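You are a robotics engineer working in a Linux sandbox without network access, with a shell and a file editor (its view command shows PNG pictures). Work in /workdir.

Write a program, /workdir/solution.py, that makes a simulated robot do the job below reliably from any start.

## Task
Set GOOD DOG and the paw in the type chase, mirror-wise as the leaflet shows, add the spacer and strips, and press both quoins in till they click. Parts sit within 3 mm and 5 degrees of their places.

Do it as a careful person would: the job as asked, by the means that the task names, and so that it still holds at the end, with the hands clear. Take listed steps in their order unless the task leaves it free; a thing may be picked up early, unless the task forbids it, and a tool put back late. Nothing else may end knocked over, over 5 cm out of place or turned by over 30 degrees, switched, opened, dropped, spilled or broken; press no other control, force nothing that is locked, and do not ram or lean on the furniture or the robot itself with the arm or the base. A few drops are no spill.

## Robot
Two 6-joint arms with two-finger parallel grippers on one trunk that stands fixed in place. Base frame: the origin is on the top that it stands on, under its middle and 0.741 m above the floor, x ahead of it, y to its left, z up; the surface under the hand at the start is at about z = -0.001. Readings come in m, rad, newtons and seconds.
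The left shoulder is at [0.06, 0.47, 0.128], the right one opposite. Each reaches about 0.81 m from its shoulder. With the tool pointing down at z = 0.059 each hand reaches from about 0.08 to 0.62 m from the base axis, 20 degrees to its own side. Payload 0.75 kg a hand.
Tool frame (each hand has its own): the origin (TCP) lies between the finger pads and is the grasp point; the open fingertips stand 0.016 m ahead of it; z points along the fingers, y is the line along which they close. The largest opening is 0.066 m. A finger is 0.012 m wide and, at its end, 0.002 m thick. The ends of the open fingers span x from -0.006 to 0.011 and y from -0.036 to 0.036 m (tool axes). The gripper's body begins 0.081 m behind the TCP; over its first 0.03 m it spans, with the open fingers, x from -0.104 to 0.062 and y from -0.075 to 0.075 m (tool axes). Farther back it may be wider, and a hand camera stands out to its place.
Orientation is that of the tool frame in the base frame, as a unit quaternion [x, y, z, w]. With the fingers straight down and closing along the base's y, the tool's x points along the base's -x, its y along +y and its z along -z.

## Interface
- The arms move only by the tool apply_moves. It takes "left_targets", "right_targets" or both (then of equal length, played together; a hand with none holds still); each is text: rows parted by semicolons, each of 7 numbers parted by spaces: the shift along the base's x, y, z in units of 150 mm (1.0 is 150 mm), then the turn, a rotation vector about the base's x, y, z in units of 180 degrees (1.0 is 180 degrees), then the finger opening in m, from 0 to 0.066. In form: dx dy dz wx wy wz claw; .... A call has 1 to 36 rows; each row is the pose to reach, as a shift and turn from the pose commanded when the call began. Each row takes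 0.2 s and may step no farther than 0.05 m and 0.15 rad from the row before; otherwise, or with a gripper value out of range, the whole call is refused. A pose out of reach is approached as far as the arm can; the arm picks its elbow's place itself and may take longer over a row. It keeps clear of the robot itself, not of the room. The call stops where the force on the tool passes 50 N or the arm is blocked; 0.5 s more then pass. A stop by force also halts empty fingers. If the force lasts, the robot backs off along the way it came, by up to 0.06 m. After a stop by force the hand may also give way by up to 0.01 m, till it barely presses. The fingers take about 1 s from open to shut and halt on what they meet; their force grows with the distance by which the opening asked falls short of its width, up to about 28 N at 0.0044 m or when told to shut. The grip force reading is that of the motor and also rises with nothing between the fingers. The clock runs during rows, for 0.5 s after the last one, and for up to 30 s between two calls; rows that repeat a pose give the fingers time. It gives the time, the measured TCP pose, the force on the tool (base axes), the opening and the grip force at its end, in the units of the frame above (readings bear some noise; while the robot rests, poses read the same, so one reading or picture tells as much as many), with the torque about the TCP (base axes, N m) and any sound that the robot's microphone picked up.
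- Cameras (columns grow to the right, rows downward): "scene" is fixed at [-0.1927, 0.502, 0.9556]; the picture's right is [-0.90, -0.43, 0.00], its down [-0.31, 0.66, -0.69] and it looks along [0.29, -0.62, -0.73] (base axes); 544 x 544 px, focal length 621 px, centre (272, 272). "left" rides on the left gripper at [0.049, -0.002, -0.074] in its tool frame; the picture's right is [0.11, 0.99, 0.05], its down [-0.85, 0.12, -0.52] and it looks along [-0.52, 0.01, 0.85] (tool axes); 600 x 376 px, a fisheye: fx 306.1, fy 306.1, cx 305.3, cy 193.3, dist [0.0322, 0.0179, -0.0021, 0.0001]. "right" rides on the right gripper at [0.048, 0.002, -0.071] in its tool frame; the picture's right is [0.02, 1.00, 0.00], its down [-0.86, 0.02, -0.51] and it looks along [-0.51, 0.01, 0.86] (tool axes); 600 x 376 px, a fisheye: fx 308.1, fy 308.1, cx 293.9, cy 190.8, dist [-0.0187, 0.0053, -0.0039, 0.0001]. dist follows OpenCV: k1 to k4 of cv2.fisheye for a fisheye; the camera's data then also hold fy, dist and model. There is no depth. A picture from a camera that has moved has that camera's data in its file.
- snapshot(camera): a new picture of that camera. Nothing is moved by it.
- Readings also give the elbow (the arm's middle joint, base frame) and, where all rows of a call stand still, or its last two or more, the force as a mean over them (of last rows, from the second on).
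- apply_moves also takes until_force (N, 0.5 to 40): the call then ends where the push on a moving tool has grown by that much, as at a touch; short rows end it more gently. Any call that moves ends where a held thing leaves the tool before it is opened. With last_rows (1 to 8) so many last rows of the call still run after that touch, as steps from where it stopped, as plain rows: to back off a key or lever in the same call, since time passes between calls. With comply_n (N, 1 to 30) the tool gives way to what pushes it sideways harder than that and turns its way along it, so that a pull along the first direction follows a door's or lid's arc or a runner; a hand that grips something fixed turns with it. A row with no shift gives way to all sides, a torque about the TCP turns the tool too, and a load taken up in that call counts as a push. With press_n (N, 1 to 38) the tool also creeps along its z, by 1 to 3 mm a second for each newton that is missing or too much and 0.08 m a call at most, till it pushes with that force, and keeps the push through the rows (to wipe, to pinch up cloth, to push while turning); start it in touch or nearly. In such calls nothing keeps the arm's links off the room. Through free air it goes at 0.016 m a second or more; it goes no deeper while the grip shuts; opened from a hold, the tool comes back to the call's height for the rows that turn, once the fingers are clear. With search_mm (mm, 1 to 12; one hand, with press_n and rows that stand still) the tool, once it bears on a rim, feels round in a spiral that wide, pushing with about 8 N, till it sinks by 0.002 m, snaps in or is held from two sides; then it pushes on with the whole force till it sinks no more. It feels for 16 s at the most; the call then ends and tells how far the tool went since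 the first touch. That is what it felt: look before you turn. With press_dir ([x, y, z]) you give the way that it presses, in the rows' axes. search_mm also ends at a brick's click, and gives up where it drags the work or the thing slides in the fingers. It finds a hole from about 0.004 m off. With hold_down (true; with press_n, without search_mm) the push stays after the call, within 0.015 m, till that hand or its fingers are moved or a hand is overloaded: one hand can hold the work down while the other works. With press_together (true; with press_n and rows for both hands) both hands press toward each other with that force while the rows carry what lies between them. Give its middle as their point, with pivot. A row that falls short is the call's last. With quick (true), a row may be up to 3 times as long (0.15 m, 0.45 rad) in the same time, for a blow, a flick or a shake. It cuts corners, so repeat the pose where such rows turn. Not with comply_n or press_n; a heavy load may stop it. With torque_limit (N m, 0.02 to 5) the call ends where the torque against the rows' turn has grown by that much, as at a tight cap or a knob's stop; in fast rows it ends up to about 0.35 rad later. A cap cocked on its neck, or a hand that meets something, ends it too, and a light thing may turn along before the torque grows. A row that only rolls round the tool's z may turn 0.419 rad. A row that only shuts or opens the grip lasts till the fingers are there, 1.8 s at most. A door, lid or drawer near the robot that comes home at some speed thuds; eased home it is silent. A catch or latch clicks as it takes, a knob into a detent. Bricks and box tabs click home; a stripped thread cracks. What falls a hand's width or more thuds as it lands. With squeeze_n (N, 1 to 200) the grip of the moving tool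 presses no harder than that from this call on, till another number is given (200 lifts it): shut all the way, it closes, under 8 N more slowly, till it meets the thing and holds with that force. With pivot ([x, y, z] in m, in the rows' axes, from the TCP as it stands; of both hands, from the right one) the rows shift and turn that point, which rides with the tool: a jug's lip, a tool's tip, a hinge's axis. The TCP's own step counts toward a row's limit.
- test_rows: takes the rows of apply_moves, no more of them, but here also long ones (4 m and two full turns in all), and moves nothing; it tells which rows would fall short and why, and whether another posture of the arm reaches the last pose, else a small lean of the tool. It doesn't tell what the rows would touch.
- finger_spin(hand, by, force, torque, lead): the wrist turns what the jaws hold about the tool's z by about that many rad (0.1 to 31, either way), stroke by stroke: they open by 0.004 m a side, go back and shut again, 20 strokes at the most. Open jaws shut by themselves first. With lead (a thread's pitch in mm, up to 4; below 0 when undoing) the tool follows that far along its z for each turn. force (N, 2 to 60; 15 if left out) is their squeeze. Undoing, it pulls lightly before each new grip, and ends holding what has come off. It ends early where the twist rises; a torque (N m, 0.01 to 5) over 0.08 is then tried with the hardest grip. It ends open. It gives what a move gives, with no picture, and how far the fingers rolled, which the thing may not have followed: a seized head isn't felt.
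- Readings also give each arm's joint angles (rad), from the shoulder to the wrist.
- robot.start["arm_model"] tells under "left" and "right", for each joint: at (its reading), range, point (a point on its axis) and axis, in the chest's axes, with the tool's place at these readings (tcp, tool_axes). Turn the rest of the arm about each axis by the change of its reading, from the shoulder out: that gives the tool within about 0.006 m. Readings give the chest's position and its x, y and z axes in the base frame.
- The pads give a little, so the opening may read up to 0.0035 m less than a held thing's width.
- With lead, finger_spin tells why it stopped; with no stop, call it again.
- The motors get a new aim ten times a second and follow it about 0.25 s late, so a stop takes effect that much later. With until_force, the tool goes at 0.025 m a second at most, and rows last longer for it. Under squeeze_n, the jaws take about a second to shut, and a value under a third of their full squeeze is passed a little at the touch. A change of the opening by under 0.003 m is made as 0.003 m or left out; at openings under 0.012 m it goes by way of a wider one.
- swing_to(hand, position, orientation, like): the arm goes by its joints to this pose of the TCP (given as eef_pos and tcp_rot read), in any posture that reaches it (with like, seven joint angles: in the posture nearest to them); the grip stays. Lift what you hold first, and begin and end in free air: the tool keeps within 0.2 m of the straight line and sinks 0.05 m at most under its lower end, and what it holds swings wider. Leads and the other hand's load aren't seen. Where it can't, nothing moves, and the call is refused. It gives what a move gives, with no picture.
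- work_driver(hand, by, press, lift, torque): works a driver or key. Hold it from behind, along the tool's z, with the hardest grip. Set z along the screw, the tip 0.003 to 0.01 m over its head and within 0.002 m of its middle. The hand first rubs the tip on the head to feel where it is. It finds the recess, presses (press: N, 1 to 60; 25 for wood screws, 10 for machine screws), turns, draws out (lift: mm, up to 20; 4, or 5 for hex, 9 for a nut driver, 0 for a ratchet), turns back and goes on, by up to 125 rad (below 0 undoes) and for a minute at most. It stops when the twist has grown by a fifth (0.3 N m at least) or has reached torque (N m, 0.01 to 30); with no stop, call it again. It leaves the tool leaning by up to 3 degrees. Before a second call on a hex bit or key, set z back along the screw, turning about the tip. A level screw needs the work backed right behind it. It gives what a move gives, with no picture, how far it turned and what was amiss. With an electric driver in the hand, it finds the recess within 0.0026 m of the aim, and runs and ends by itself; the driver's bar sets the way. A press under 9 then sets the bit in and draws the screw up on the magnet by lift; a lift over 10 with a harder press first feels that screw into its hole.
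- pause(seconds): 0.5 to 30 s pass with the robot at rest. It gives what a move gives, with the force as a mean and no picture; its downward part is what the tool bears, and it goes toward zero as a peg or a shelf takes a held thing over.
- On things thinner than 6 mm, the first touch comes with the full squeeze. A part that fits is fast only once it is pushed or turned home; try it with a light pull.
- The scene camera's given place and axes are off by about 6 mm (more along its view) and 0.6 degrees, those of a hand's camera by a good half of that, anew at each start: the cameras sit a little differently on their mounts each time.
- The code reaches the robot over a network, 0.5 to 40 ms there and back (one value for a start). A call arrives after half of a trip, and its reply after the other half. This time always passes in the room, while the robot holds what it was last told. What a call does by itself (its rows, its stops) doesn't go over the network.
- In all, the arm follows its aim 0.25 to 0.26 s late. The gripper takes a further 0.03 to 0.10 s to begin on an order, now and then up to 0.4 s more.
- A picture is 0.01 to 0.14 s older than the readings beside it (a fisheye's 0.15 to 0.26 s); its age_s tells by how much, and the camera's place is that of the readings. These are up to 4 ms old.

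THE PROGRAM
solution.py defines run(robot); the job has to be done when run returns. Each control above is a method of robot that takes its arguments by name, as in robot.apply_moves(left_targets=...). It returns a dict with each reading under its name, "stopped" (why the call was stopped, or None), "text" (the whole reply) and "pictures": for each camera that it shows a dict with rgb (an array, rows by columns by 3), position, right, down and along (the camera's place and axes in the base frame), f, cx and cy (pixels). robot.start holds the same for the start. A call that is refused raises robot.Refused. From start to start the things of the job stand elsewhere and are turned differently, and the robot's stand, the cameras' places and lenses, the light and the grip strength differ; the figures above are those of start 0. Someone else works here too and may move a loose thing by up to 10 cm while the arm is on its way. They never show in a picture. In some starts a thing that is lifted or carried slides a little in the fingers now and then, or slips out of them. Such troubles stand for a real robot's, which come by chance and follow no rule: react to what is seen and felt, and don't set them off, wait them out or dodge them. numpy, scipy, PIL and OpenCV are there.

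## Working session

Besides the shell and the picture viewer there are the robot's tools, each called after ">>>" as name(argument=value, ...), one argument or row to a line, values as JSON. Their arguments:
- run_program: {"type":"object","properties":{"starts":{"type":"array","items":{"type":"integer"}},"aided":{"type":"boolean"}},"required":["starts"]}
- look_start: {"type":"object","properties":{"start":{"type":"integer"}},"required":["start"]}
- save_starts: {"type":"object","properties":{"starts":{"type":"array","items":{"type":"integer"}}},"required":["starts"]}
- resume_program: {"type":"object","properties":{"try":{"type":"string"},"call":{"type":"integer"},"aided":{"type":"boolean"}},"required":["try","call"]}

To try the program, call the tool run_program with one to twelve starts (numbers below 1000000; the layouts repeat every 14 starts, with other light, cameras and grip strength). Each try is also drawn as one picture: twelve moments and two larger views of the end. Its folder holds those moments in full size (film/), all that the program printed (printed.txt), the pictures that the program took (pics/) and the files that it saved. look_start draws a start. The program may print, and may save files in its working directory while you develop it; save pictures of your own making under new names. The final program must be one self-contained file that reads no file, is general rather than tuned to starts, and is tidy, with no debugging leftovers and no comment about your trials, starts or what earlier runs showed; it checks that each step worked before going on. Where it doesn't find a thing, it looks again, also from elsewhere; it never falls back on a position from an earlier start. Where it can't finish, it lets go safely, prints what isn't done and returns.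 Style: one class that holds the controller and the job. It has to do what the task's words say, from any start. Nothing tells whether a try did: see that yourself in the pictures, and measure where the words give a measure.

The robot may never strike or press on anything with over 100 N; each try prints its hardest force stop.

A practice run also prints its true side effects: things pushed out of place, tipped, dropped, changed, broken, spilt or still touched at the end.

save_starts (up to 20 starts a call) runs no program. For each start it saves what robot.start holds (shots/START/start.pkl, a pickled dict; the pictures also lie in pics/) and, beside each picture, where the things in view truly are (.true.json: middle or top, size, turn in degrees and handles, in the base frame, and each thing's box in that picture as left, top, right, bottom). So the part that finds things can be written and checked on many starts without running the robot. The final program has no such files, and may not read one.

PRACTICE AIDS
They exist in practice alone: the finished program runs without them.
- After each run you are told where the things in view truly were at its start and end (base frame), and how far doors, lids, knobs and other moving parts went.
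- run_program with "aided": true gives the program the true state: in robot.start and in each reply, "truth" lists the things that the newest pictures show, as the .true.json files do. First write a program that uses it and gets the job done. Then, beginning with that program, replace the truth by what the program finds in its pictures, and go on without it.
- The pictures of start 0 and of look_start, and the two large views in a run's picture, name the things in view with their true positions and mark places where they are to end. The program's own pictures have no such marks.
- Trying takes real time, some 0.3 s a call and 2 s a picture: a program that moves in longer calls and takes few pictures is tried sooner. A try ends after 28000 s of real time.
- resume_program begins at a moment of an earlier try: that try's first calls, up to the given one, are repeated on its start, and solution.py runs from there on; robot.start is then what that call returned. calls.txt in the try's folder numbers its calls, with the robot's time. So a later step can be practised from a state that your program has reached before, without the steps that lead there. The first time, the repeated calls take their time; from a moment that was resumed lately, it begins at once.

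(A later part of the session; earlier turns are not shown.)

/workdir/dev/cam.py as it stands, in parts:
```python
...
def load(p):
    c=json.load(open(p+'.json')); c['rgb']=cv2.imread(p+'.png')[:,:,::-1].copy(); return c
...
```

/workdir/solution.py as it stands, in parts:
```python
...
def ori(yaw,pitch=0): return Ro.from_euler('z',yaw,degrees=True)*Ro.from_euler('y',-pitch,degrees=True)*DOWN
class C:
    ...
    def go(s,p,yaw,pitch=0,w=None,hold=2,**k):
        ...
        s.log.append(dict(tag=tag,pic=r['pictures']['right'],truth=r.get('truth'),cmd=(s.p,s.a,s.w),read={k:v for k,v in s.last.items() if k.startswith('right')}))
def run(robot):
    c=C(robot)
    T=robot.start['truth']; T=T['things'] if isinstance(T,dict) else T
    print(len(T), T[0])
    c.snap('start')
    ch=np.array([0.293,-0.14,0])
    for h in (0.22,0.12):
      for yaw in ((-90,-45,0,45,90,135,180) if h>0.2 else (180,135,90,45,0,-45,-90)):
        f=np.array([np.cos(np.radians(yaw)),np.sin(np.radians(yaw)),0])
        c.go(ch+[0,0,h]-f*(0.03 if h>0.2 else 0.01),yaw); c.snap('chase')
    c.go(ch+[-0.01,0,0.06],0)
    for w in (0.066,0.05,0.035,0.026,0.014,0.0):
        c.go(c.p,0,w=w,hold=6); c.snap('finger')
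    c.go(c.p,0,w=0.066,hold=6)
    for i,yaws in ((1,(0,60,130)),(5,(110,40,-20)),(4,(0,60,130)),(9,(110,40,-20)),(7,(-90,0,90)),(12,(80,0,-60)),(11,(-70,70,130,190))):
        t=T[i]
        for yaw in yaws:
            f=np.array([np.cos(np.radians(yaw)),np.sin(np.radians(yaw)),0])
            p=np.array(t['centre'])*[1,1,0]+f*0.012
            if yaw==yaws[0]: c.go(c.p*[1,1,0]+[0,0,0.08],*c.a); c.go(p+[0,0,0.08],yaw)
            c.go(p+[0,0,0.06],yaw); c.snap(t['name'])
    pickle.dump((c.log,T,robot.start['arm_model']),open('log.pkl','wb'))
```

View /workdir/v/a.png

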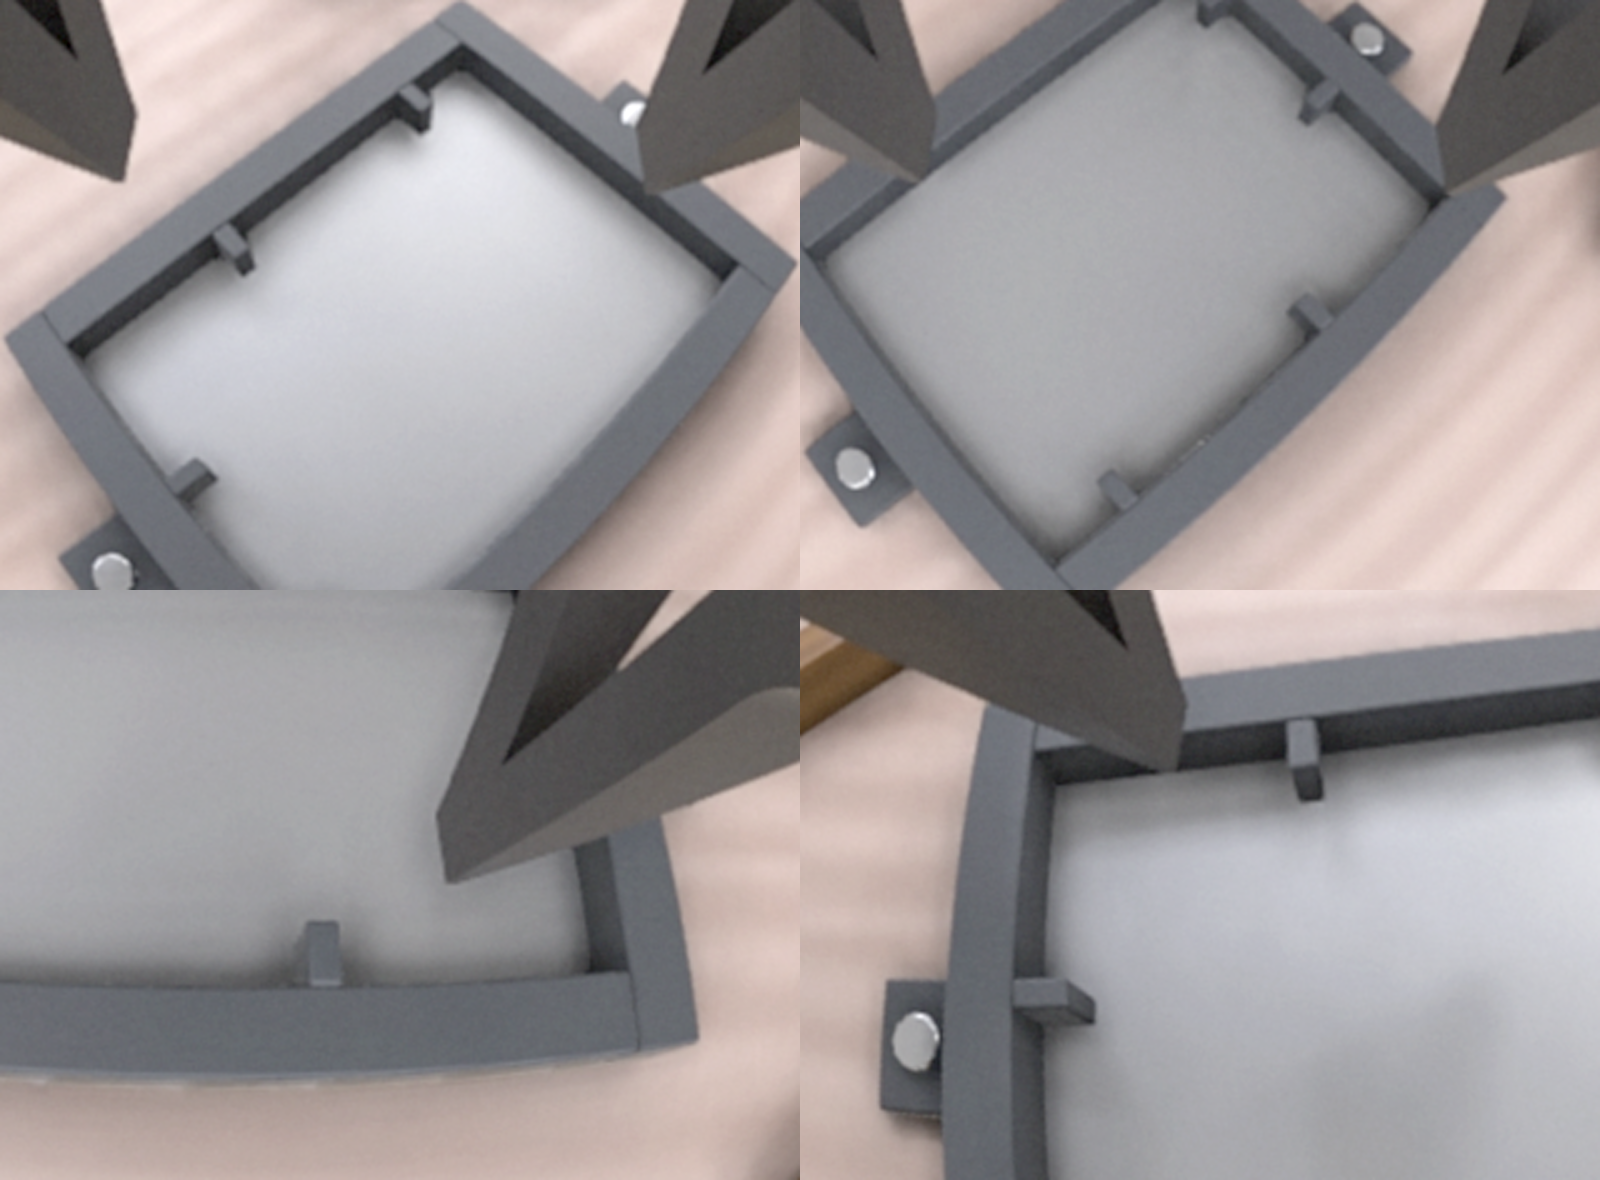

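```bash
cd /workdir/dev; cat > g.py <<'E'
import numpy as np, cv2, json, pickle
from scipy.spatial.transform import Rotation as Ro
from cam import load
def pose(p=(0,0,0),rv=(0,0,0)):
    T=np.eye(4); T[:3,:3]=Ro.from_rotvec(rv).as_matrix(); T[:3,3]=p; return T
inv=np.linalg.inv
def ap(T,P): return np.asarray(P)@T[:3,:3].T+T[:3,3]
def campose(c):
    T=np.eye(4); T[:3,:3]=Ro.from_matrix(np.array([c['right'],c['down'],c['along']]).T).as_matrix(); T[:3,3]=np.array(c['position'])*1000; return T
def toolpose(r):
    T=np.eye(4); T[:3,:3]=Ro.from_quat(r['right_tcp_rot']).as_matrix(); T[:3,3]=np.array(r['right_eef_pos'])*1000; return T
def pr(c,q):
    r=np.hypot(q[...,0],q[...,1]); th=np.arctan2(r,q[...,2]); k=c['dist']; t2=th*th
    s=th*(1+t2*(k[0]+t2*(k[1]+t2*(k[2]+t2*k[3]))))/np.maximum(r,1e-9)
    return np.stack([c['cx']+c['f']*q[...,0]*s,c['cy']+c['fy']*q[...,1]*s],-1)
def unpr(c,uv):
    uv=np.atleast_2d(np.array(uv,float)); x=(uv[:,0]-c['cx'])/c['f']; y=(uv[:,1]-c['cy'])/c['fy']
    td=np.hypot(x,y); th=td.copy(); k=c['dist']
    for _ in range(10): th=td/(1+k[0]*th**2+k[1]*th**4+k[2]*th**6+k[3]*th**8)
    s=np.sin(th)/np.maximum(td,1e-9); return np.c_[x*s,y*s,np.cos(th)]
def hidden(P,eye,boxes,eps=0.15):
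    d=eye-P; d=np.where(abs(d)<1e-9,1e-9,d); h=np.zeros(len(P),bool)
    for lo,hi in boxes:
        a=(np.array(lo)+eps-P)/d; b=(np.array(hi)-eps-P)/d
        h|=np.maximum(np.minimum(a,b).max(1),0)<np.maximum(a,b).min(1)
    return h
def samp(im,uv): return cv2.remap(im,uv.astype(np.float32),None,cv2.INTER_LINEAR,borderMode=cv2.BORDER_REPLICATE)
def br(im,top=190.): return np.ascontiguousarray(np.clip(255*(im/top)**0.7,0,255).astype(np.uint8)[:,:,::-1])
E
cat > ba.py <<'E'
from g import *
from scipy.optimize import least_squares
log,T,am=pickle.load(open('../runs/004_start0/log.pkl','rb'))
pics=[l['pic'] for l in log[1:16]]+[load('../runs/003_start0/pics/%03d_right'%k) for k in (30,32,34,36,39,41,45)]
mask=np.zeros((376,600),np.uint8)
for P in ([(0,0),(160,0),(222,185),(216,220),(80,150),(0,145)],[(599,0),(470,0),(408,188),(412,224),(560,162),(599,158)]):
    cv2.fillPoly(mask,[np.array([(599-x,375-y) for x,y in P])],1)
names='W H t h rw rl rh a1 a2 b1 b2'.split()
g0=np.array([126,92,10,10,3,8,10,-41,17,-1,37.])
def model(g):
    W,H,t,h,rw,rl,rh,a1,a2,b1,b2=g; w=W/2; k=H/2
    boxes=[((-w-t,-k-t,-3),(-w,k+t,h)),((w,-k-t,-3),(w+t,k+t,h)),((-w-t,-k-t,-3),(w+t,-k,h)),((-w-t,k,-3),(w+t,k+t,h))]
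    boxes+=[((a-rw/2,-k,0),(a+rw/2,-k+rl,rh)) for a in (a1,a2)]+[((w-rl,b-rw/2,0),(w,b+rw/2,rh)) for b in (b1,b2)]
    E=[]
    def face(p,q,n,top,N,bottom=True):
        for s in (np.arange(N)+.5)/N*.9+.05:
            x=np.array(p)*(1-s)+np.array(q)*s
            E.append([*x,top,*n,0,1])
            if bottom: E.append([*x,0,*n,0,0])
    for s in (-1,1):
        face((s*w,-k),(s*w,k),(-s,0),h,30); face((-w,s*k),(w,s*k),(0,-s),h,40)
        face((s*(w+t),-k-t),(s*(w+t),-18),(s,0),h,14,False); face((s*(w+t),18),(s*(w+t),k+t),(s,0),h,14,False); face((-w-t,s*(k+t)),(w+t,s*(k+t)),(0,s),h,40,False)
        for a in (a1,a2): face((a+s*rw/2,-k+2),(a+s*rw/2,-k+rl),(s,0),rh,4)
        for b in (b1,b2): face((w-2,b+s*rw/2),(w-rl,b+s*rw/2),(0,s),rh,4)
    for a in (a1,a2): face((a-rw/3,-k+rl),(a+rw/3,-k+rl),(0,1),rh,3)
    for b in (b1,b2): face((w-rl,b-rw/3),(w-rl,b+rw/3),(-1,0),rh,3)
    return np.array(E),boxes
def measure(c,C,g,L):
    E,boxes=model(g); P=E[:,:3]; n=E[:,3:6]; eye=C[:3,3]
    front=((eye-P)*n).sum(1)>0
    ok=(front!=(E[:,6]>0))&~hidden(P,eye,boxes)
    Ci=inv(C); uv=pr(c,ap(Ci,P)); tn=pr(c,ap(Ci,P+.1*np.cross(n,[0,0,1])))-uv; nn=np.c_[-tn[:,1],tn[:,0]]; nn/=np.linalg.norm(nn,axis=1)[:,None]
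    nn*=np.sign((nn*(pr(c,ap(Ci,P+.1*n))-uv)).sum(1))[:,None]
    ok&=(uv[:,0]>5)&(uv[:,0]<594)&(uv[:,1]>4)&(uv[:,1]<371); ok&=samp(mask,uv[None])[0]==0
    i=np.nonzero(ok)[0]; s=np.arange(-L,L+.01,.25)
    im=cv2.GaussianBlur(c['rgb'].astype(np.float32).mean(2),(0,0),.7)
    pts=uv[i,None]+nn[i,None]*s[None,:,None]
    a=samp(im,pts+.6*nn[i,None]); b=samp(im,pts-.6*nn[i,None]); G=a-b
    j=(G*np.exp(-.5*(s/L)**2)*(samp(im,pts-2.5*nn[i,None])<75)).argmax(1); k=G[np.arange(len(i)),j]>3
    return i[k],pts[np.arange(len(i)),j][k],nn[i][k]
def res(c,C,g,m,E=None):
    E=model(g)[0] if E is None else E
    return ((pr(c,ap(inv(C),E[m[0],:3]))-m[1])*m[2]).sum(1)
S=1.035
Cs=[]
for c in pics:
    C=inv(pose((290,-138,2),(0,0,-np.pi/2)))@campose(c); C[:3,3]/=S
    X,Y=np.meshgrid(np.arange(-130,131),np.arange(-130,131)); uv=pr(c,ap(inv(C),np.stack([X,Y,X*0+8],-1)))
    im=np.log(samp(c['rgb'].astype(np.float32).mean(2),uv)+5); v=(samp(mask,uv)==0)&(uv[...,1]>0)
    im=np.where(v,np.clip(np.log(70)-im,-.4,.4),0).astype(np.float32); best=None
    for a in range(-8,9,2):
        x,y=np.meshgrid(np.arange(-95,96),np.arange(-95,96)); r=np.radians(a); u=x*np.cos(r)+y*np.sin(r); w=-x*np.sin(r)+y*np.cos(r)
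        d=np.maximum(abs(u)-63,abs(w)-46); t=((d>0)&(d<10))*1.-((d>10)&(d<16))-((d<0)&(d>-5))
        R=cv2.matchTemplate(im,t.astype(np.float32),cv2.TM_CCORR); _,mx,_,l=cv2.minMaxLoc(R)
        if best is None or mx>best[0]: best=(mx,l,r)
    C=inv(pose((best[1][0]-35,best[1][1]-35,0),(0,0,best[2])))@C
    E=model(g0)[0]
    for L in (16,12,8,5,4):
        m=measure(c,C,g0,L); x=least_squares(lambda x:res(c,pose(x[:3],x[3:]/100)@C,g0,m,E),np.zeros(6),loss='cauchy',f_scale=L/4).x; C=pose(x[:3],x[3:]/100)@C
    Cs.append(C)
g=g0.copy()
for it,L in enumerate((6,6,5,4,3,3,2,2,2)):
    ms=[measure(c,C,g,L) for c,C in zip(pics,Cs)]; N=len(g)+6*len(Cs); A=np.zeros((N,N)); B=np.zeros(N); E=model(g)[0]; Es=[model(g+e*.01)[0] for e in np.eye(len(g))]; rr=[]
    for k,(c,C,m) in enumerate(zip(pics,Cs,ms)):
        r=res(c,C,g,m,E); J=np.zeros((len(r),N)); rr.append(np.median(abs(r)))
        for j in range(len(g)): J[:,j]=(res(c,C,g,m,Es[j])-r)/.01
        for j,e in enumerate(np.eye(6)*.01): J[:,len(g)+6*k+j]=(res(c,pose(e[:3],e[3:]/100)@C,g,m,E)-r)/.01
        w=1/(1+(r/(L/4))**2); A+=J.T@(J*w[:,None]); B-=J.T@(r*w)
    A[0,0]+=1e9; x=np.linalg.solve(A+np.eye(N)*1e-3,B); g+=x[:len(g)]
    Cs=[pose(e[:3],e[3:]/100)@C for e,C in zip(x[len(g):].reshape(-1,6),Cs)]
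    print(dict(zip(names,g.round(2).tolist())))
print(np.round(rr,2))
pickle.dump((Cs,g),open('ba.pkl','wb'))
for c,C in zip(pics,Cs):
    C=C.copy(); C[:3,3]*=S; W=campose(c)@inv(C); print(W[:3,3].round(1),Ro.from_matrix(W[:3,:3]).as_euler('zyx',degrees=True).round(2),C[:3,3].round(0))
E
time python3 ba.py
```

```text
{'W': 126.0, 'H': 91.36, 't': 11.91, 'h': 9.87, 'rw': 3.61, 'rl': 7.49, 'rh': 8.49, 'a1': -40.91, 'a2': 17.46, 'b1': -2.31, 'b2': 36.08}
{'W': 126.0, 'H': 91.3, 't': 12.34, 'h': 9.97, 'rw': 4.17, 'rl': 7.76, 'rh': 5.7, 'a1': -41.08, 'a2': 17.64, 'b1': -3.14, 'b2': 34.8}
{'W': 126.0, 'H': 91.34, 't': 12.39, 'h': 10.1, 'rw': 4.61, 'rl': 8.04, 'rh': 4.17, 'a1': -41.2, 'a2': 17.75, 'b1': -3.89, 'b2': 33.85}
{'W': 126.0, 'H': 91.41, 't': 12.34, 'h': 10.21, 'rw': 4.84, 'rl': 8.19, 'rh': 3.45, 'a1': -41.22, 'a2': 17.82, 'b1': -4.51, 'b2': 33.58}
{'W': 126.0, 'H': 91.5, 't': 12.29, 'h': 10.29, 'rw': 4.88, 'rl': 8.29, 'rh': 3.28, 'a1': -41.22, 'a2': 17.83, 'b1': -4.97, 'b2': 33.44}
{'W': 126.0, 'H': 91.55, 't': 12.26, 'h': 10.35, 'rw': 4.87, 'rl': 8.36, 'rh': 3.2, 'a1': -41.22, 'a2': 17.83, 'b1': -5.3, 'b2': 33.37}
{'W': 126.0, 'H': 91.61, 't': 12.22, 'h': 10.42, 'rw': 4.83, 'rl': 8.41, 'rh': 3.24, 'a1': -41.2, 'a2': 17.82, 'b1': -5.44, 'b2': 33.34}
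{'W': 126.0, 'H': 91.66, 't': 12.19, 'h': 10.46, 'rw': 4.8, 'rl': 8.44, 'rh': 3.24, 'a1': -41.18, 'a2': 17.82, 'b1': -5.53, 'b2': 33.33}
{'W': 126.0, 'H': 91.68, 't': 12.16, 'h': 10.5, 'rw': 4.79, 'rl': 8.46, 'rh': 3.23, 'a1': -41.16, 'a2': 17.81, 'b1': -5.57, 'b2': 33.31}
[0.25 0.25 0.25 0.25 0.25 0.25 0.25 0.25 0.25 0.25 0.25 0.25 0.25 0.25
 0.5  0.25 0.25 0.25 0.5  0.5  0.25 0.25]
[ 316.6 -148.6   12.3] [-93.19  -4.45  -2.04] [-75.  -5. 279.]
[ 318.9 -148.5   10. ] [-9.334e+01  7.000e-02 -3.500e+00] [-46. -81. 276.]
[ 315.9 -148.7   11.8] [-92.77  -4.04  -2.58] [  1. -80. 279.]
[ 314.6 -151.4   10.8] [-92.71  -4.23  -3.17] [ 57. -55. 278.]
[ 314.3 -154.2   10. ] [-92.73  -3.68  -4.8 ] [ 87.  -5. 274.]
[ 315.  -154.7    8. ] [-92.93  -3.53  -4.44] [ 61.  50. 274.]
[ 315.6 -153.2    7.4] [-93.17  -3.48  -3.61] [  4.  72. 277.]
[ 306.9 -146.8    8. ] [-91.31  -3.74  -3.52] [  6.  53. 181.]
[ 306.1 -146.5    8.2] [-90.8   -3.3   -4.55] [ 49.  36. 172.]
[ 304.9 -146.3    8. ] [-91.11  -4.04  -3.65] [ 62.   0. 172.]
[ 304.9 -145.     8. ] [-91.13  -4.39  -3.17] [ 45. -39. 179.]
[ 308.  -144.6    7.8] [-91.46  -1.7   -2.94] [  7. -68. 181.]
[ 306.5 -144.1    9.3] [-91.21  -4.5   -2.69] [-34. -40. 185.]
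[ 307.1 -144.5    9.3] [-91.36  -4.45  -2.31] [-53.  -2. 181.]
[ 304.6 -147.4    1.2] [-90.24  -7.56  -2.43] [ -3. -52. 140.]
[ 306.7 -146.5    5.8] [-91.64  -3.36  -3.12] [ -5. -23. 189.]
[ 302.6 -148.5    3.9] [-91.21  -4.75  -3.77] [ -2.  -7. 176.]
[ 301.1 -142.3    5.4] [-90.43  -2.61  -2.71] [ -2. -34. 119.]
[ 302.6 -133.     3.1] [-91.96  -7.12  -3.75] [ 11. -67. 119.]
[ 305.8 -132.6   -4.2] [-90.17  -3.9   -2.78] [ 60.  -1. 131.]
[ 307.9 -140.3    7.9] [-88.3   -8.6   -5.47] [ 19.  26. 113.]
[ 299.3 -141.3    6.7] [-90.24  -4.13  -2.77] [-24.  10. 117.]
real	0m3.613s
user	0m4.699s
sys	0m0.104s
```

```bash
cd /workdir/dev; python3 - <<'E'
s=open('ba.py').read()
s=s.replace("g0=np.array([126,92,10,10,3,8,10,-41,17,-1,37.])","g0=np.array([126,92,12,12,4,8,11,-41,18,-5.5,33.5])")
s=s.replace("j=(G*np.exp(-.5*(s/L)**2)*(samp(im,pts-2.5*nn[i,None])<75)).argmax(1); k=G[np.arange(len(i)),j]>3","G=G*(samp(mask,pts)==0); j=(G*(samp(im,pts-2.5*nn[i,None])<75)).argmax(1); k=(G[np.arange(len(i)),j]>3)&(j>0)&(j<len(s)-1)")
s=s.replace("(16,12,8,5,4)","(20,16,16,12,12,8,8,6,6)").replace("(6,6,5,4,3,3,2,2,2)","(8,8,6,6,5,4,3,3,3)").replace("pose((290,-138,2),(0,0,-np.pi/2))","pose((305,-145,7),Ro.from_euler('zyx',[-91,-4,-3],degrees=True).as_rotvec())")
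s+='''
ims=[]
for k in (8,12,17,18,19,20):
    c,C=pics[k],Cs[k]; im=cv2.resize(br(c['rgb']),None,fx=1.5,fy=1.5); m=measure(c,C,g,3)
    for p in pr(c,ap(inv(C),model(g)[0][m[0],:3])): cv2.circle(im,tuple(np.int32(((p+.5)*1.5-.5)*16)),16,(0,0,255),-1,cv2.LINE_AA,4)
    ims.append(im[:420,150:750])
cv2.imwrite('../v/a.png',np.vstack([np.hstack(ims[:3]),np.hstack(ims[3:])]))
'''
open('ba.py','w').write(s)
E
python3 ba.py | tail -27
```

```text
{'W': 126.0, 'H': 91.79, 't': 12.11, 'h': 10.47, 'rw': 4.81, 'rl': 8.49, 'rh': 5.05, 'a1': -41.2, 'a2': 17.87, 'b1': -5.63, 'b2': 33.29}
{'W': 126.0, 'H': 91.84, 't': 12.07, 'h': 10.52, 'rw': 4.79, 'rl': 8.53, 'rh': 5.36, 'a1': -41.19, 'a2': 17.84, 'b1': -5.61, 'b2': 33.32}
{'W': 126.0, 'H': 91.85, 't': 12.05, 'h': 10.55, 'rw': 4.77, 'rl': 8.54, 'rh': 5.71, 'a1': -41.18, 'a2': 17.83, 'b1': -5.59, 'b2': 33.35}
[0.25 0.5  0.25 0.25 0.25 0.25 0.25 0.25 0.25 0.25 0.25 0.5  0.25 0.25
 0.5  0.25 0.25 0.5  0.5  0.25 0.25 0.25]
[ 316.6 -148.6   12.2] [-93.2   -4.43  -2.21] [-74.  -5. 279.]
[ 318.7 -148.5    9.9] [-93.73  -0.49  -4.23] [-42. -78. 277.]
[ 315.7 -148.7   12.1] [-92.73  -4.01  -2.41] [  0. -80. 279.]
[ 314.6 -151.4   11. ] [-92.73  -4.06  -3.25] [ 57. -56. 278.]
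[ 314.3 -154.1    9.6] [-92.76  -3.66  -4.46] [ 85.  -5. 275.]
[ 314.9 -154.7    7.7] [-92.93  -3.77  -4.1 ] [ 60.  51. 275.]
[ 315.5 -153.2    7.6] [-93.15  -3.8   -3.71] [  5.  73. 276.]
[ 306.8 -146.8    8. ] [-91.32  -3.97  -3.49] [  6.  54. 181.]
[ 305.7 -146.8    7.9] [-91.13  -3.93  -3.87] [ 46.  38. 172.]
[ 304.9 -146.3    7.8] [-91.1   -4.02  -3.54] [ 61.  -0. 173.]
[ 304.8 -145.1    8.2] [-91.14  -4.14  -3.16] [ 45. -40. 178.]
[ 308.  -144.6    7.9] [-91.6   -1.6   -3.11] [  8. -68. 181.]
[ 306.4 -144.1    9.4] [-91.18  -4.47  -2.63] [-35. -40. 184.]
[ 307.1 -144.5    9.2] [-91.33  -4.55  -2.46] [-52.  -1. 181.]
[ 302.  -141.4    7.5] [-90.01  -2.42  -1.94] [  2. -62. 129.]
[ 305.8 -146.5    6.6] [-91.37  -4.25  -2.76] [ -6. -19. 189.]
[ 302.7 -148.5    3.9] [-91.22  -4.47  -3.79] [ -2.  -8. 176.]
[ 301.2 -142.3    5.4] [-90.46  -2.43  -2.74] [ -2. -35. 119.]
[ 300.  -139.1    8.5] [-89.88  -2.98  -1.96] [ -1. -73. 109.]
[ 299.2 -142.9    7.4] [-90.31  -3.74  -3.05] [ 49.   4. 119.]
[ 300.3 -140.7    9. ] [-90.19  -4.01  -2.74] [ 12.  25. 114.]
[ 299.3 -141.5    6.6] [-90.27  -4.14  -2.72] [-25.  10. 117.]
```

View /workdir/v/a.png

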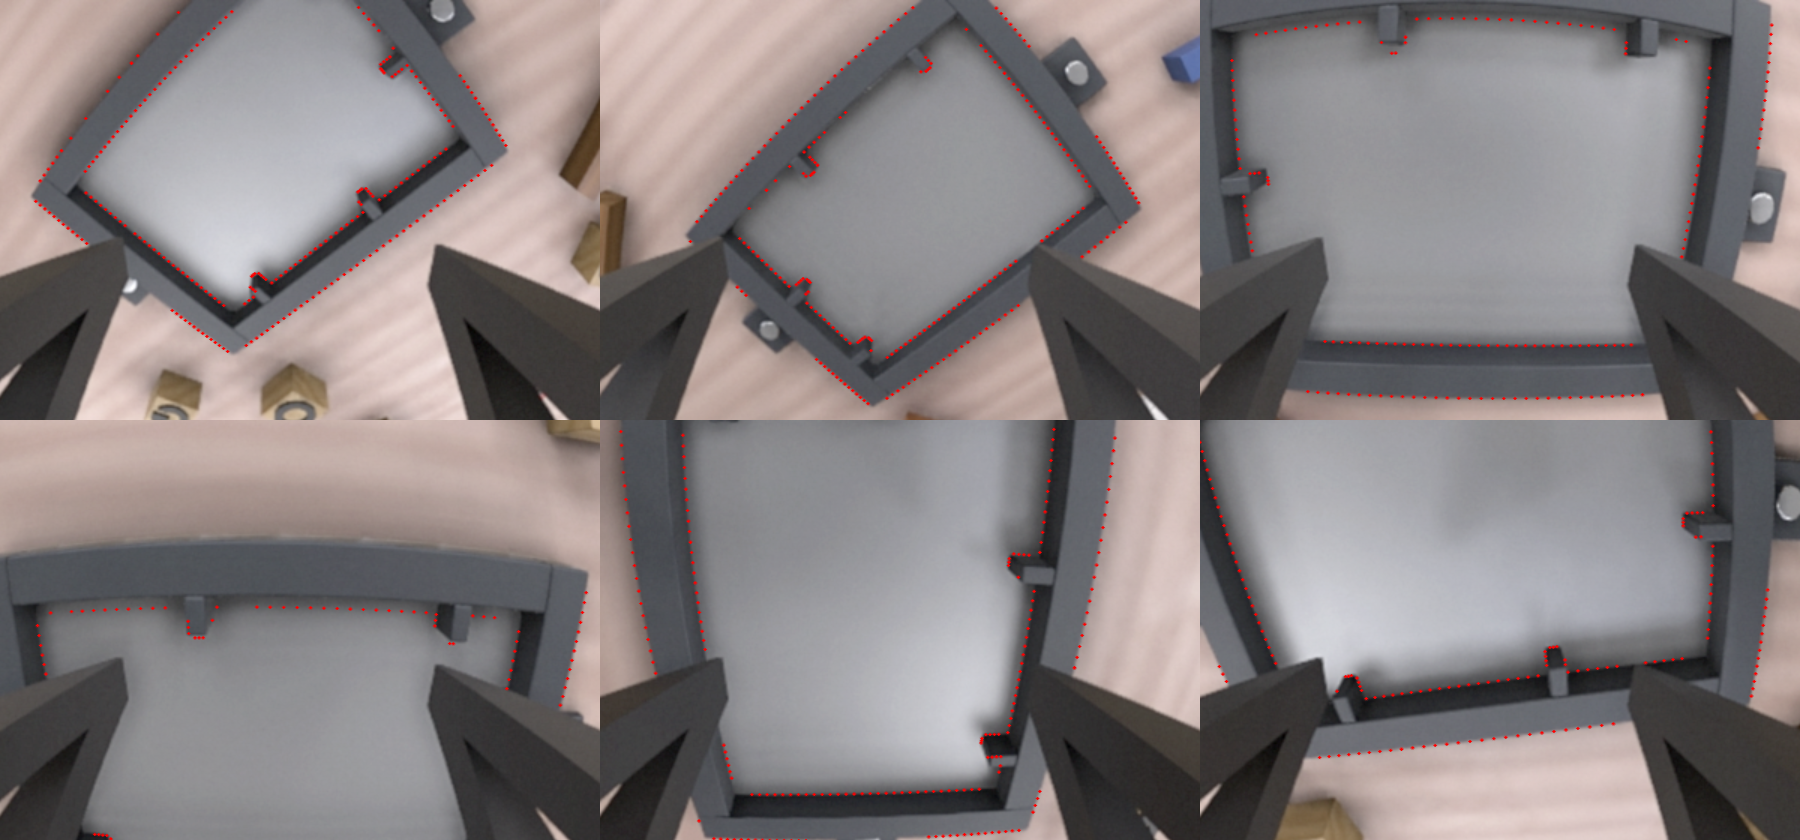

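```bash
cd /workdir/dev; cat > t.py <<'E'
from g import *
np.set_printoptions(linewidth=220)
for k in (34,36):
    c=load('../runs/003_start0/pics/%03d_right'%k); im=c['rgb'].astype(float)
    p=im[:,296:304].mean(1).mean(1).round().astype(int)
    print(k,c['age_s'])
    if k==34: print(p[:30]); print(p[215:275])
    else: print(p[68:135])
E
python3 t.py
```

```text
34 0.244
[50 38 31 36 38 38 37 34 33 35 39 42 47 52 56 60 64 66 68 70 72 76 79 83 85 86 86 86 88 88]
[ 88  87  87  86  85  83  80  76  73  68  65  63  60  57  51  37  28  28  28  29  29  30  30  30  32  34  34  35  39  46  47  46  45  44  44  44  44  45  45  44  44  44  44  44  44  45  45  45  44  47  60  79  89  94
  97 100 101 103 107 109]
36 0.239
[78 77 76 75 74 74 74 73 75 74 66 62 55 53 52 43 40 41 40 41 41 40 39 40 40 40 41 40 40 40 41 40 40 40 40 40 39 39 40 40 40 40 39 40 40 40 39 38 34 32 33 34 36 38 40 42 45 49 52 56 58 61 63 66 67 68 70]
```

```bash
cd /workdir; python3 - <<'E'
s=open('solution.py').read()
s=s[:s.index('def run(')]
open('dev/base0.py','w').write(s)
s+='''
def run(robot):
    np.set_printoptions(suppress=True,linewidth=200)
    c=C(robot); rec=[]
    def show(tag,tgt,pr=True):
        e=(np.array(c.last['right_eef_pos'])-tgt)*1000
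        if pr: print(tag,'cmd',((c.p-tgt)*1000).round(1),'err',e.round(1),np.degrees((Ro.from_quat(c.last['right_tcp_rot'])*ori(*c.a).inv()).as_rotvec()).round(1),c.last.get('right_mean force'))
        rec.append((tag,c.p.copy(),c.last['right_eef_pos'],c.last['right_joint angles']))
        return e
    t=np.array([0.30,-0.13,0.06])
    c.go(t,90); show('arrive',t)
    c.last=robot.pause(seconds=3); show('pause',t)
    for ax in range(3):
        out=[]
        for d in (2,4,6,8,10,12,10,8,6,4,2,0,-2,-4,-6,-4,-2,0):
            c.go(t+np.eye(3)[ax]*d/1000,90,hold=1); out.append(show('step',t,False))
        print(ax); print(np.array(out).T.round(1))
    rng=np.random.default_rng(0)
    for k in range(4):
        c.go(t+rng.normal(size=3)*[.02,.02,0]+[0,0,.02],90)
        c.go(t,90); show('plain',t)
        rows=[]
        for i in range(12):
            a=0.008*(1-i/12)*(-1)**i
            rows.append('%f %f %f 0 0 0 0.066'%tuple(np.array([a,0,a*.7])/.15))
        c.last=robot.apply_moves(right_targets=';'.join(rows+['0 0 0 0 0 0 0.066']*2)); show('dither',t)
    pickle.dump(rec,open('rec.pkl','wb'))
'''
open('solution.py','w').write(s)
E
```

```text
(no output)
```

>>> run_program(
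  starts=[0],
  aided=true,
)

```text
start 0: the program ran to its end; ended at 79 s after 68 calls; force stops 0; side effects: none; picture: runs/005_start0/film.png
truly, at the start (base frame, m): letter d block middle [0.051, -0.312, 0.011], turned -123.0 degrees; letter o block middle [0.186, -0.051, 0.011], turned 4.0 degrees; letter o block middle [0.133, -0.235, 0.011], turned 125.0 degrees; letter g block middle [0.165, 0.053, 0.011], turned -81.0 degrees; paw type block middle [0.085, -0.152, 0.011], turned 91.0 degrees; letter g block middle [0.233, 0.0, 0.011], turned -164.0 degrees; letter o block middle [0.109, -0.053, 0.011], turned -102.0 degrees; letter d block middle [0.232, -0.398, 0.011], turned -2.0 degrees; blue line spacer middle [0.334, 0.039, 0.008], turned -100.0 degrees; short wooden strip middle [0.196, -0.267, 0.008], turned -66.0 degrees; long wooden strip middle [0.39, 0.029, 0.008], turned -82.0 degrees; short quoin middle [0.391, -0.221, 0.011], turned -68.0 degrees; long quoin middle [0.31, -0.426, 0.011], turned -102.0 degrees; carousel deck middle [0.322, 0.398, 0.093], turned -93.0 degrees; carousel ceiling middle [0.431, 0.577, 0.015], turned -93.0 degrees; carousel pole middle [0.243, 0.55, 0.061], turned -93.0 degrees
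truly, at the end (base frame, m): letter d block middle [0.051, -0.312, 0.011], turned -123.0 degrees; letter o block middle [0.186, -0.051, 0.011], turned 4.0 degrees; letter o block middle [0.133, -0.235, 0.011], turned 125.0 degrees; letter g block middle [0.165, 0.053, 0.011], turned -81.0 degrees; paw type block middle [0.085, -0.152, 0.011], turned 91.0 degrees; letter g block middle [0.233, 0.0, 0.011], turned -164.0 degrees; letter o block middle [0.109, -0.053, 0.011], turned -102.0 degrees; letter d block middle [0.232, -0.398, 0.011], turned -2.0 degrees; blue line spacer middle [0.334, 0.039, 0.008], turned -100.0 degrees; short wooden strip middle [0.196, -0.267, 0.008], turned -66.0 degrees; long wooden strip middle [0.39, 0.029, 0.008], turned -82.0 degrees; short quoin middle [0.391, -0.221, 0.011], turned -68.0 degrees; long quoin middle [0.31, -0.426, 0.011], turned -102.0 degrees; carousel deck middle [0.322, 0.398, 0.093], turned -93.0 degrees; carousel ceiling middle [0.431, 0.577, 0.015], turned -93.0 degrees; carousel pole middle [0.243, 0.55, 0.061], turned -93.0 degrees
arrive cmd [0. 0. 0.] err [-4.3 -6.2 -2.2] [-1.1  0.6  0. ] [-3.69, -5.16, 0.63]
pause cmd [0. 0. 0.] err [-4.3 -6.2 -2.2] [-1.1  0.6  0. ] [-3.73, -5.51, 0.56]
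0
[[-3.6 -0.6  2.3  4.   5.7  7.8  7.6  7.6  5.4  4.1  1.4  0.7 -3.  -4.9 -6.8 -6.8 -6.4 -3.9]
 [-5.6 -4.5 -4.4 -5.1 -4.6 -4.9 -5.1 -5.1 -3.4 -3.2 -2.5 -3.6 -3.1 -4.  -4.  -4.  -4.3 -4. ]
 [-1.7 -1.7 -1.4 -2.5 -2.5 -2.4 -2.4 -2.4 -2.4 -2.8 -4.  -5.5 -6.9 -8.7 -8.5 -8.5 -8.5 -6.8]]
1
[[-2.3 -1.7 -0.5 -1.1 -1.4 -1.4 -1.4 -0.9 -2.2 -1.7 -2.7 -2.8 -2.7 -2.5 -1.5 -1.4 -2.  -2.4]
 [-2.9 -0.2  1.8  3.8  5.2  7.3  7.3  6.9  4.6  2.5  1.1 -1.8 -4.2 -5.4 -8.  -8.  -7.6 -6.2]
 [-5.1 -2.8 -2.4 -2.6 -2.5 -1.4 -1.5 -1.5 -4.  -5.4 -7.  -8.5 -9.3 -9.4 -8.9 -8.8 -8.8 -8.2]]
2
[[-3.5 -3.4 -3.6 -3.6 -3.5 -3.  -3.  -2.1 -1.4 -1.  -0.8 -0.2 -0.4 -0.9 -0.8 -1.1 -1.2 -2. ]
 [-6.3 -6.1 -6.5 -6.2 -5.8 -5.2 -5.2 -4.  -3.1 -2.3 -2.  -1.5 -1.4 -2.3 -2.2 -2.8 -2.8 -4.1]
 [-7.6 -6.3 -6.1 -4.1 -2.   0.1  0.2  0.1 -0.1 -0.3 -0.3 -0.6 -2.1 -4.2 -4.6 -5.1 -5.1 -5.1]]
plain cmd [0. 0. 0.] err [ 0.3 -2.   2.9] [-0.2  0.2  0.2] [1.25, 1.29, 2.9]
dither cmd [0. 0. 0.] err [-2.  -2.8 -1.2] [-0.6  0.5  0.2] None
plain cmd [0. 0. 0.] err [-1.2 -2.6 -1.8] [-0.6  0.4  0.3] [-0.58, -0.79, 2.28]
dither cmd [0. 0. 0.] err [-3.6 -3.8 -3.6] [-1.   0.6  0.2] None
plain cmd [0. 0. 0.] err [-2.1 -2.4 -8.8] [-1.5  1.1  0.3] [4.73, 6.78, -1.14]
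dither cmd [0. 0. 0.] err [-2.8 -4.5 -9.8] [-1.5  1.1  0.2] None
plain cmd [0. 0. 0.] err [-4.1 -3.1 -1.5] [-1.1  0.8  0.2] [-3.87, -5.21, 0.25]
dither cmd [0. 0. 0.] err [-2.4 -2.6 -2.9] [-0.9  0.6  0.2] None
```

```bash
cd /workdir/dev; cat > kin.py <<'E'
from g import *
J6=[0,1,3,4,5,6]
class Arm:
    def __init__(s,start,am=None):
        m=(am or start['arm_model'])['right']; s.chest=np.eye(4); s.chest[:3,3]=np.array(start['chest position'])*1000
        s.at=np.array(m['at'])[J6]; s.pt=np.array(m['point'])[J6]*1000+s.chest[:3,3]; s.ax=np.array(m['axis'])[J6]; s.ax/=np.linalg.norm(s.ax,axis=1)[:,None]
        s.home=np.eye(4); s.home[:3,:3]=Ro.from_matrix(np.array(m['tool_axes']).T).as_matrix(); s.home[:3,3]=np.array(m['tcp'])*1000+s.chest[:3,3]
    def fk(s,q,jac=False):
        T=np.eye(4); A=[];P=[]
        for a,p,d in zip(s.ax,s.pt,q-s.at):
            A.append(T[:3,:3]@a); P.append(ap(T,p)); M=pose(rv=a*d); M[:3,3]=p-M[:3,:3]@p; T=T@M
        T=T@s.home
        if jac: A=np.array(A); P=np.array(P); return T,np.c_[np.cross(A,T[:3,3]-P),A].T,P
        return T
    def ik(s,T,q):
        q=np.array(q,float)
        for _ in range(20):
            F,J,_=s.fk(q,True); e=np.r_[T[:3,3]-F[:3,3],Ro.from_matrix(T[:3,:3]@F[:3,:3].T).as_rotvec()]
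            q+=np.linalg.solve(J,e)
            if abs(e).max()<1e-5: break
        return q
E
cat > t.py <<'E'
from kin import *
np.set_printoptions(linewidth=250,suppress=True)
st=pickle.load(open('../shots/0/start.pkl','rb')); A=Arm(st)
rec=pickle.load(open('../runs/005_start0/rec.pkl','rb'))
print(A.fk(np.array(st['right_joint angles'])[J6])-toolpose(st))
QC=[];QR=[]
for tag,p,e,q in rec:
    q=np.array(q)[J6]; T=np.eye(4); T[:3,:3]=(Ro.from_euler('z',90,degrees=True)*Ro.from_quat([0,1,0,0])).as_matrix(); T[:3,3]=p*1000
    QC.append(A.ik(T,q)); QR.append(q)
print(np.std([A.fk(q)[:3,3]-np.array(r[2])*1000 for q,r in zip(QR,rec)],0),np.mean([A.fk(q)[:3,3]-np.array(r[2])*1000 for q,r in zip(QR,rec)],0))
QC=np.array(QC);QR=np.array(QR)
for j in range(6):
    print(j,'c',' '.join('%3.0f'%v for v in (QC[1:56,j]-QC[0,j])*1000)); print(j,'r',' '.join('%3.0f'%v for v in (QR[1:56,j]-QC[0,j])*1000))
E
python3 t.py
```

```text
[[ 0.00001017 -0.00008714 -0.00118342  0.02032048]
 [-0.00006931 -0.00000674 -0.00065308 -0.25413614]
 [ 0.00118426 -0.00065236  0.00001691  0.01775189]
 [ 0.          0.          0.          0.        ]]
[0.27563656 0.29997279 0.37639671] [-0.06416853 -0.18652883 -0.02315642]
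0 c   0  -4  -8 -12 -16 -19 -23 -19 -16 -12  -8  -4  -0   4   8  12   8   4  -0   3   5   8  11  14  16  14  11   8   5   3  -0  -3  -6  -8  -6  -3  -0   0   0   0   0   0   0   0   0   0   0   0   0  -0  -0  -0  -0  -0  -0
0 r  -1  -1  -6 -11 -16 -18 -22 -22 -22 -16 -13  -8  -8   1   3   8   8   6   1  -1   3   3   6  10  12  12  12  10   6   6   3  -1  -4  -9  -9  -8  -4  -2  -2  -2  -2  -2  -2  -2  -2  -2  -2  -2  -2  -2  -2  -2  -2  -2  -2
1 c   0   3   7  10  14  17  21  17  14  10   7   3   0  -3  -7 -10  -7  -3  -0   5  10  14  19  24  29  24  19  14  10   5   0  -5 -10 -14 -10  -5   0  -3  -6  -9 -12 -14 -17 -14 -12  -9  -6  -3   0   3   6   9   6   3   0
1 r  -7  -5   0   4   7  11  14  14  14  14  14  14  14  14  14  11  11  11   9  11  11  14  20  23  25  25  25  25  25  25  23  18  16  11   9  11  11  11  11  11   7   7   6   6   6   6   6   6   6   6   4   4   4   6   6
2 c   0  -5 -11 -16 -21 -27 -32 -27 -21 -16 -11  -5   0   5  10  16  10   5   0  -7 -15 -22 -30 -38 -45 -38 -30 -22 -15  -7  -0   7  15  22  15   7  -0  -3  -6  -9 -12 -15 -18 -15 -12  -9  -6  -3  -0   3   6   8   6   3  -0
2 r  17  14   5   0  -2  -9 -12 -12 -12 -12 -11  -7  -2   3  10  16  16  16   9   3  -5 -14 -21 -26 -35 -35 -33 -25 -19 -12  -4   7  10  19  19  19  16  12   7   7   2  -2  -7  -7  -7  -7  -7  -7  -5   0   9   9  10  10  10
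3 c   0  -0  -0  -0  -0  -0  -0  -0  -0  -0  -0  -0   0   0   0   0   0   0  -0   0   0   0   0   0   0   0   0   0   0   0   0  -0  -0  -0  -0  -0   0   0   0   0   0   0   0   0   0   0   0   0   0  -0  -0  -0  -0  -0  -0
3 r  -2  -2  -2  -2  -2  -2  -2  -2  -2  -2  -2   0   0   0   0   0   0   0   0   0   0   0   0   0   0   0   0   0   0   0   0   0  -2  -2  -2   0   0   0   0   0   0   0   0   0   0   0   0   0   0   0   0   0   0   0   0
4 c   0   2   4   6   8  10  12  10   8   6   4   2   0  -2  -4  -6  -4  -2   0   3   5   8  11  14  16  14  11   8   5   3   0  -3  -5  -8  -5  -3  -0   6  12  18  23  29  35  29  23  18  12   6   0  -6 -12 -17 -12  -6   0
4 r  12  12  12  12  13  13  15  17  17  17  17  13  12  12   8   6   6   6  10  12  13  15  17  20  24  24  24  20  19  17  13   8   6   5   5   5   5  12  19  22  29  36  43  43  36  29  22  20  15   6  -2  -6  -6  -4   3
5 c   0  -4  -8 -12 -16 -19 -23 -19 -16 -12  -8  -4  -0   4   8  12   8   4   0   3   5   8  11  14  16  14  11   8   5   3   0  -3  -6  -8  -6  -3  -0  -0  -0  -0  -0  -0  -0  -0  -0  -0  -0  -0  -0   0   0   0   0   0  -0
5 r   1  -5  -8 -13 -19 -20 -26 -26 -26 -19 -15 -10 -10  -3   1   4   4   2  -3  -3   1   1   4   6   9   9   8   6   2   2  -1  -5  -6 -12 -12 -10  -8  -5  -5  -5  -5  -5  -5  -5  -5  -5  -5  -5  -5  -5  -5  -5  -5  -5  -5
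```

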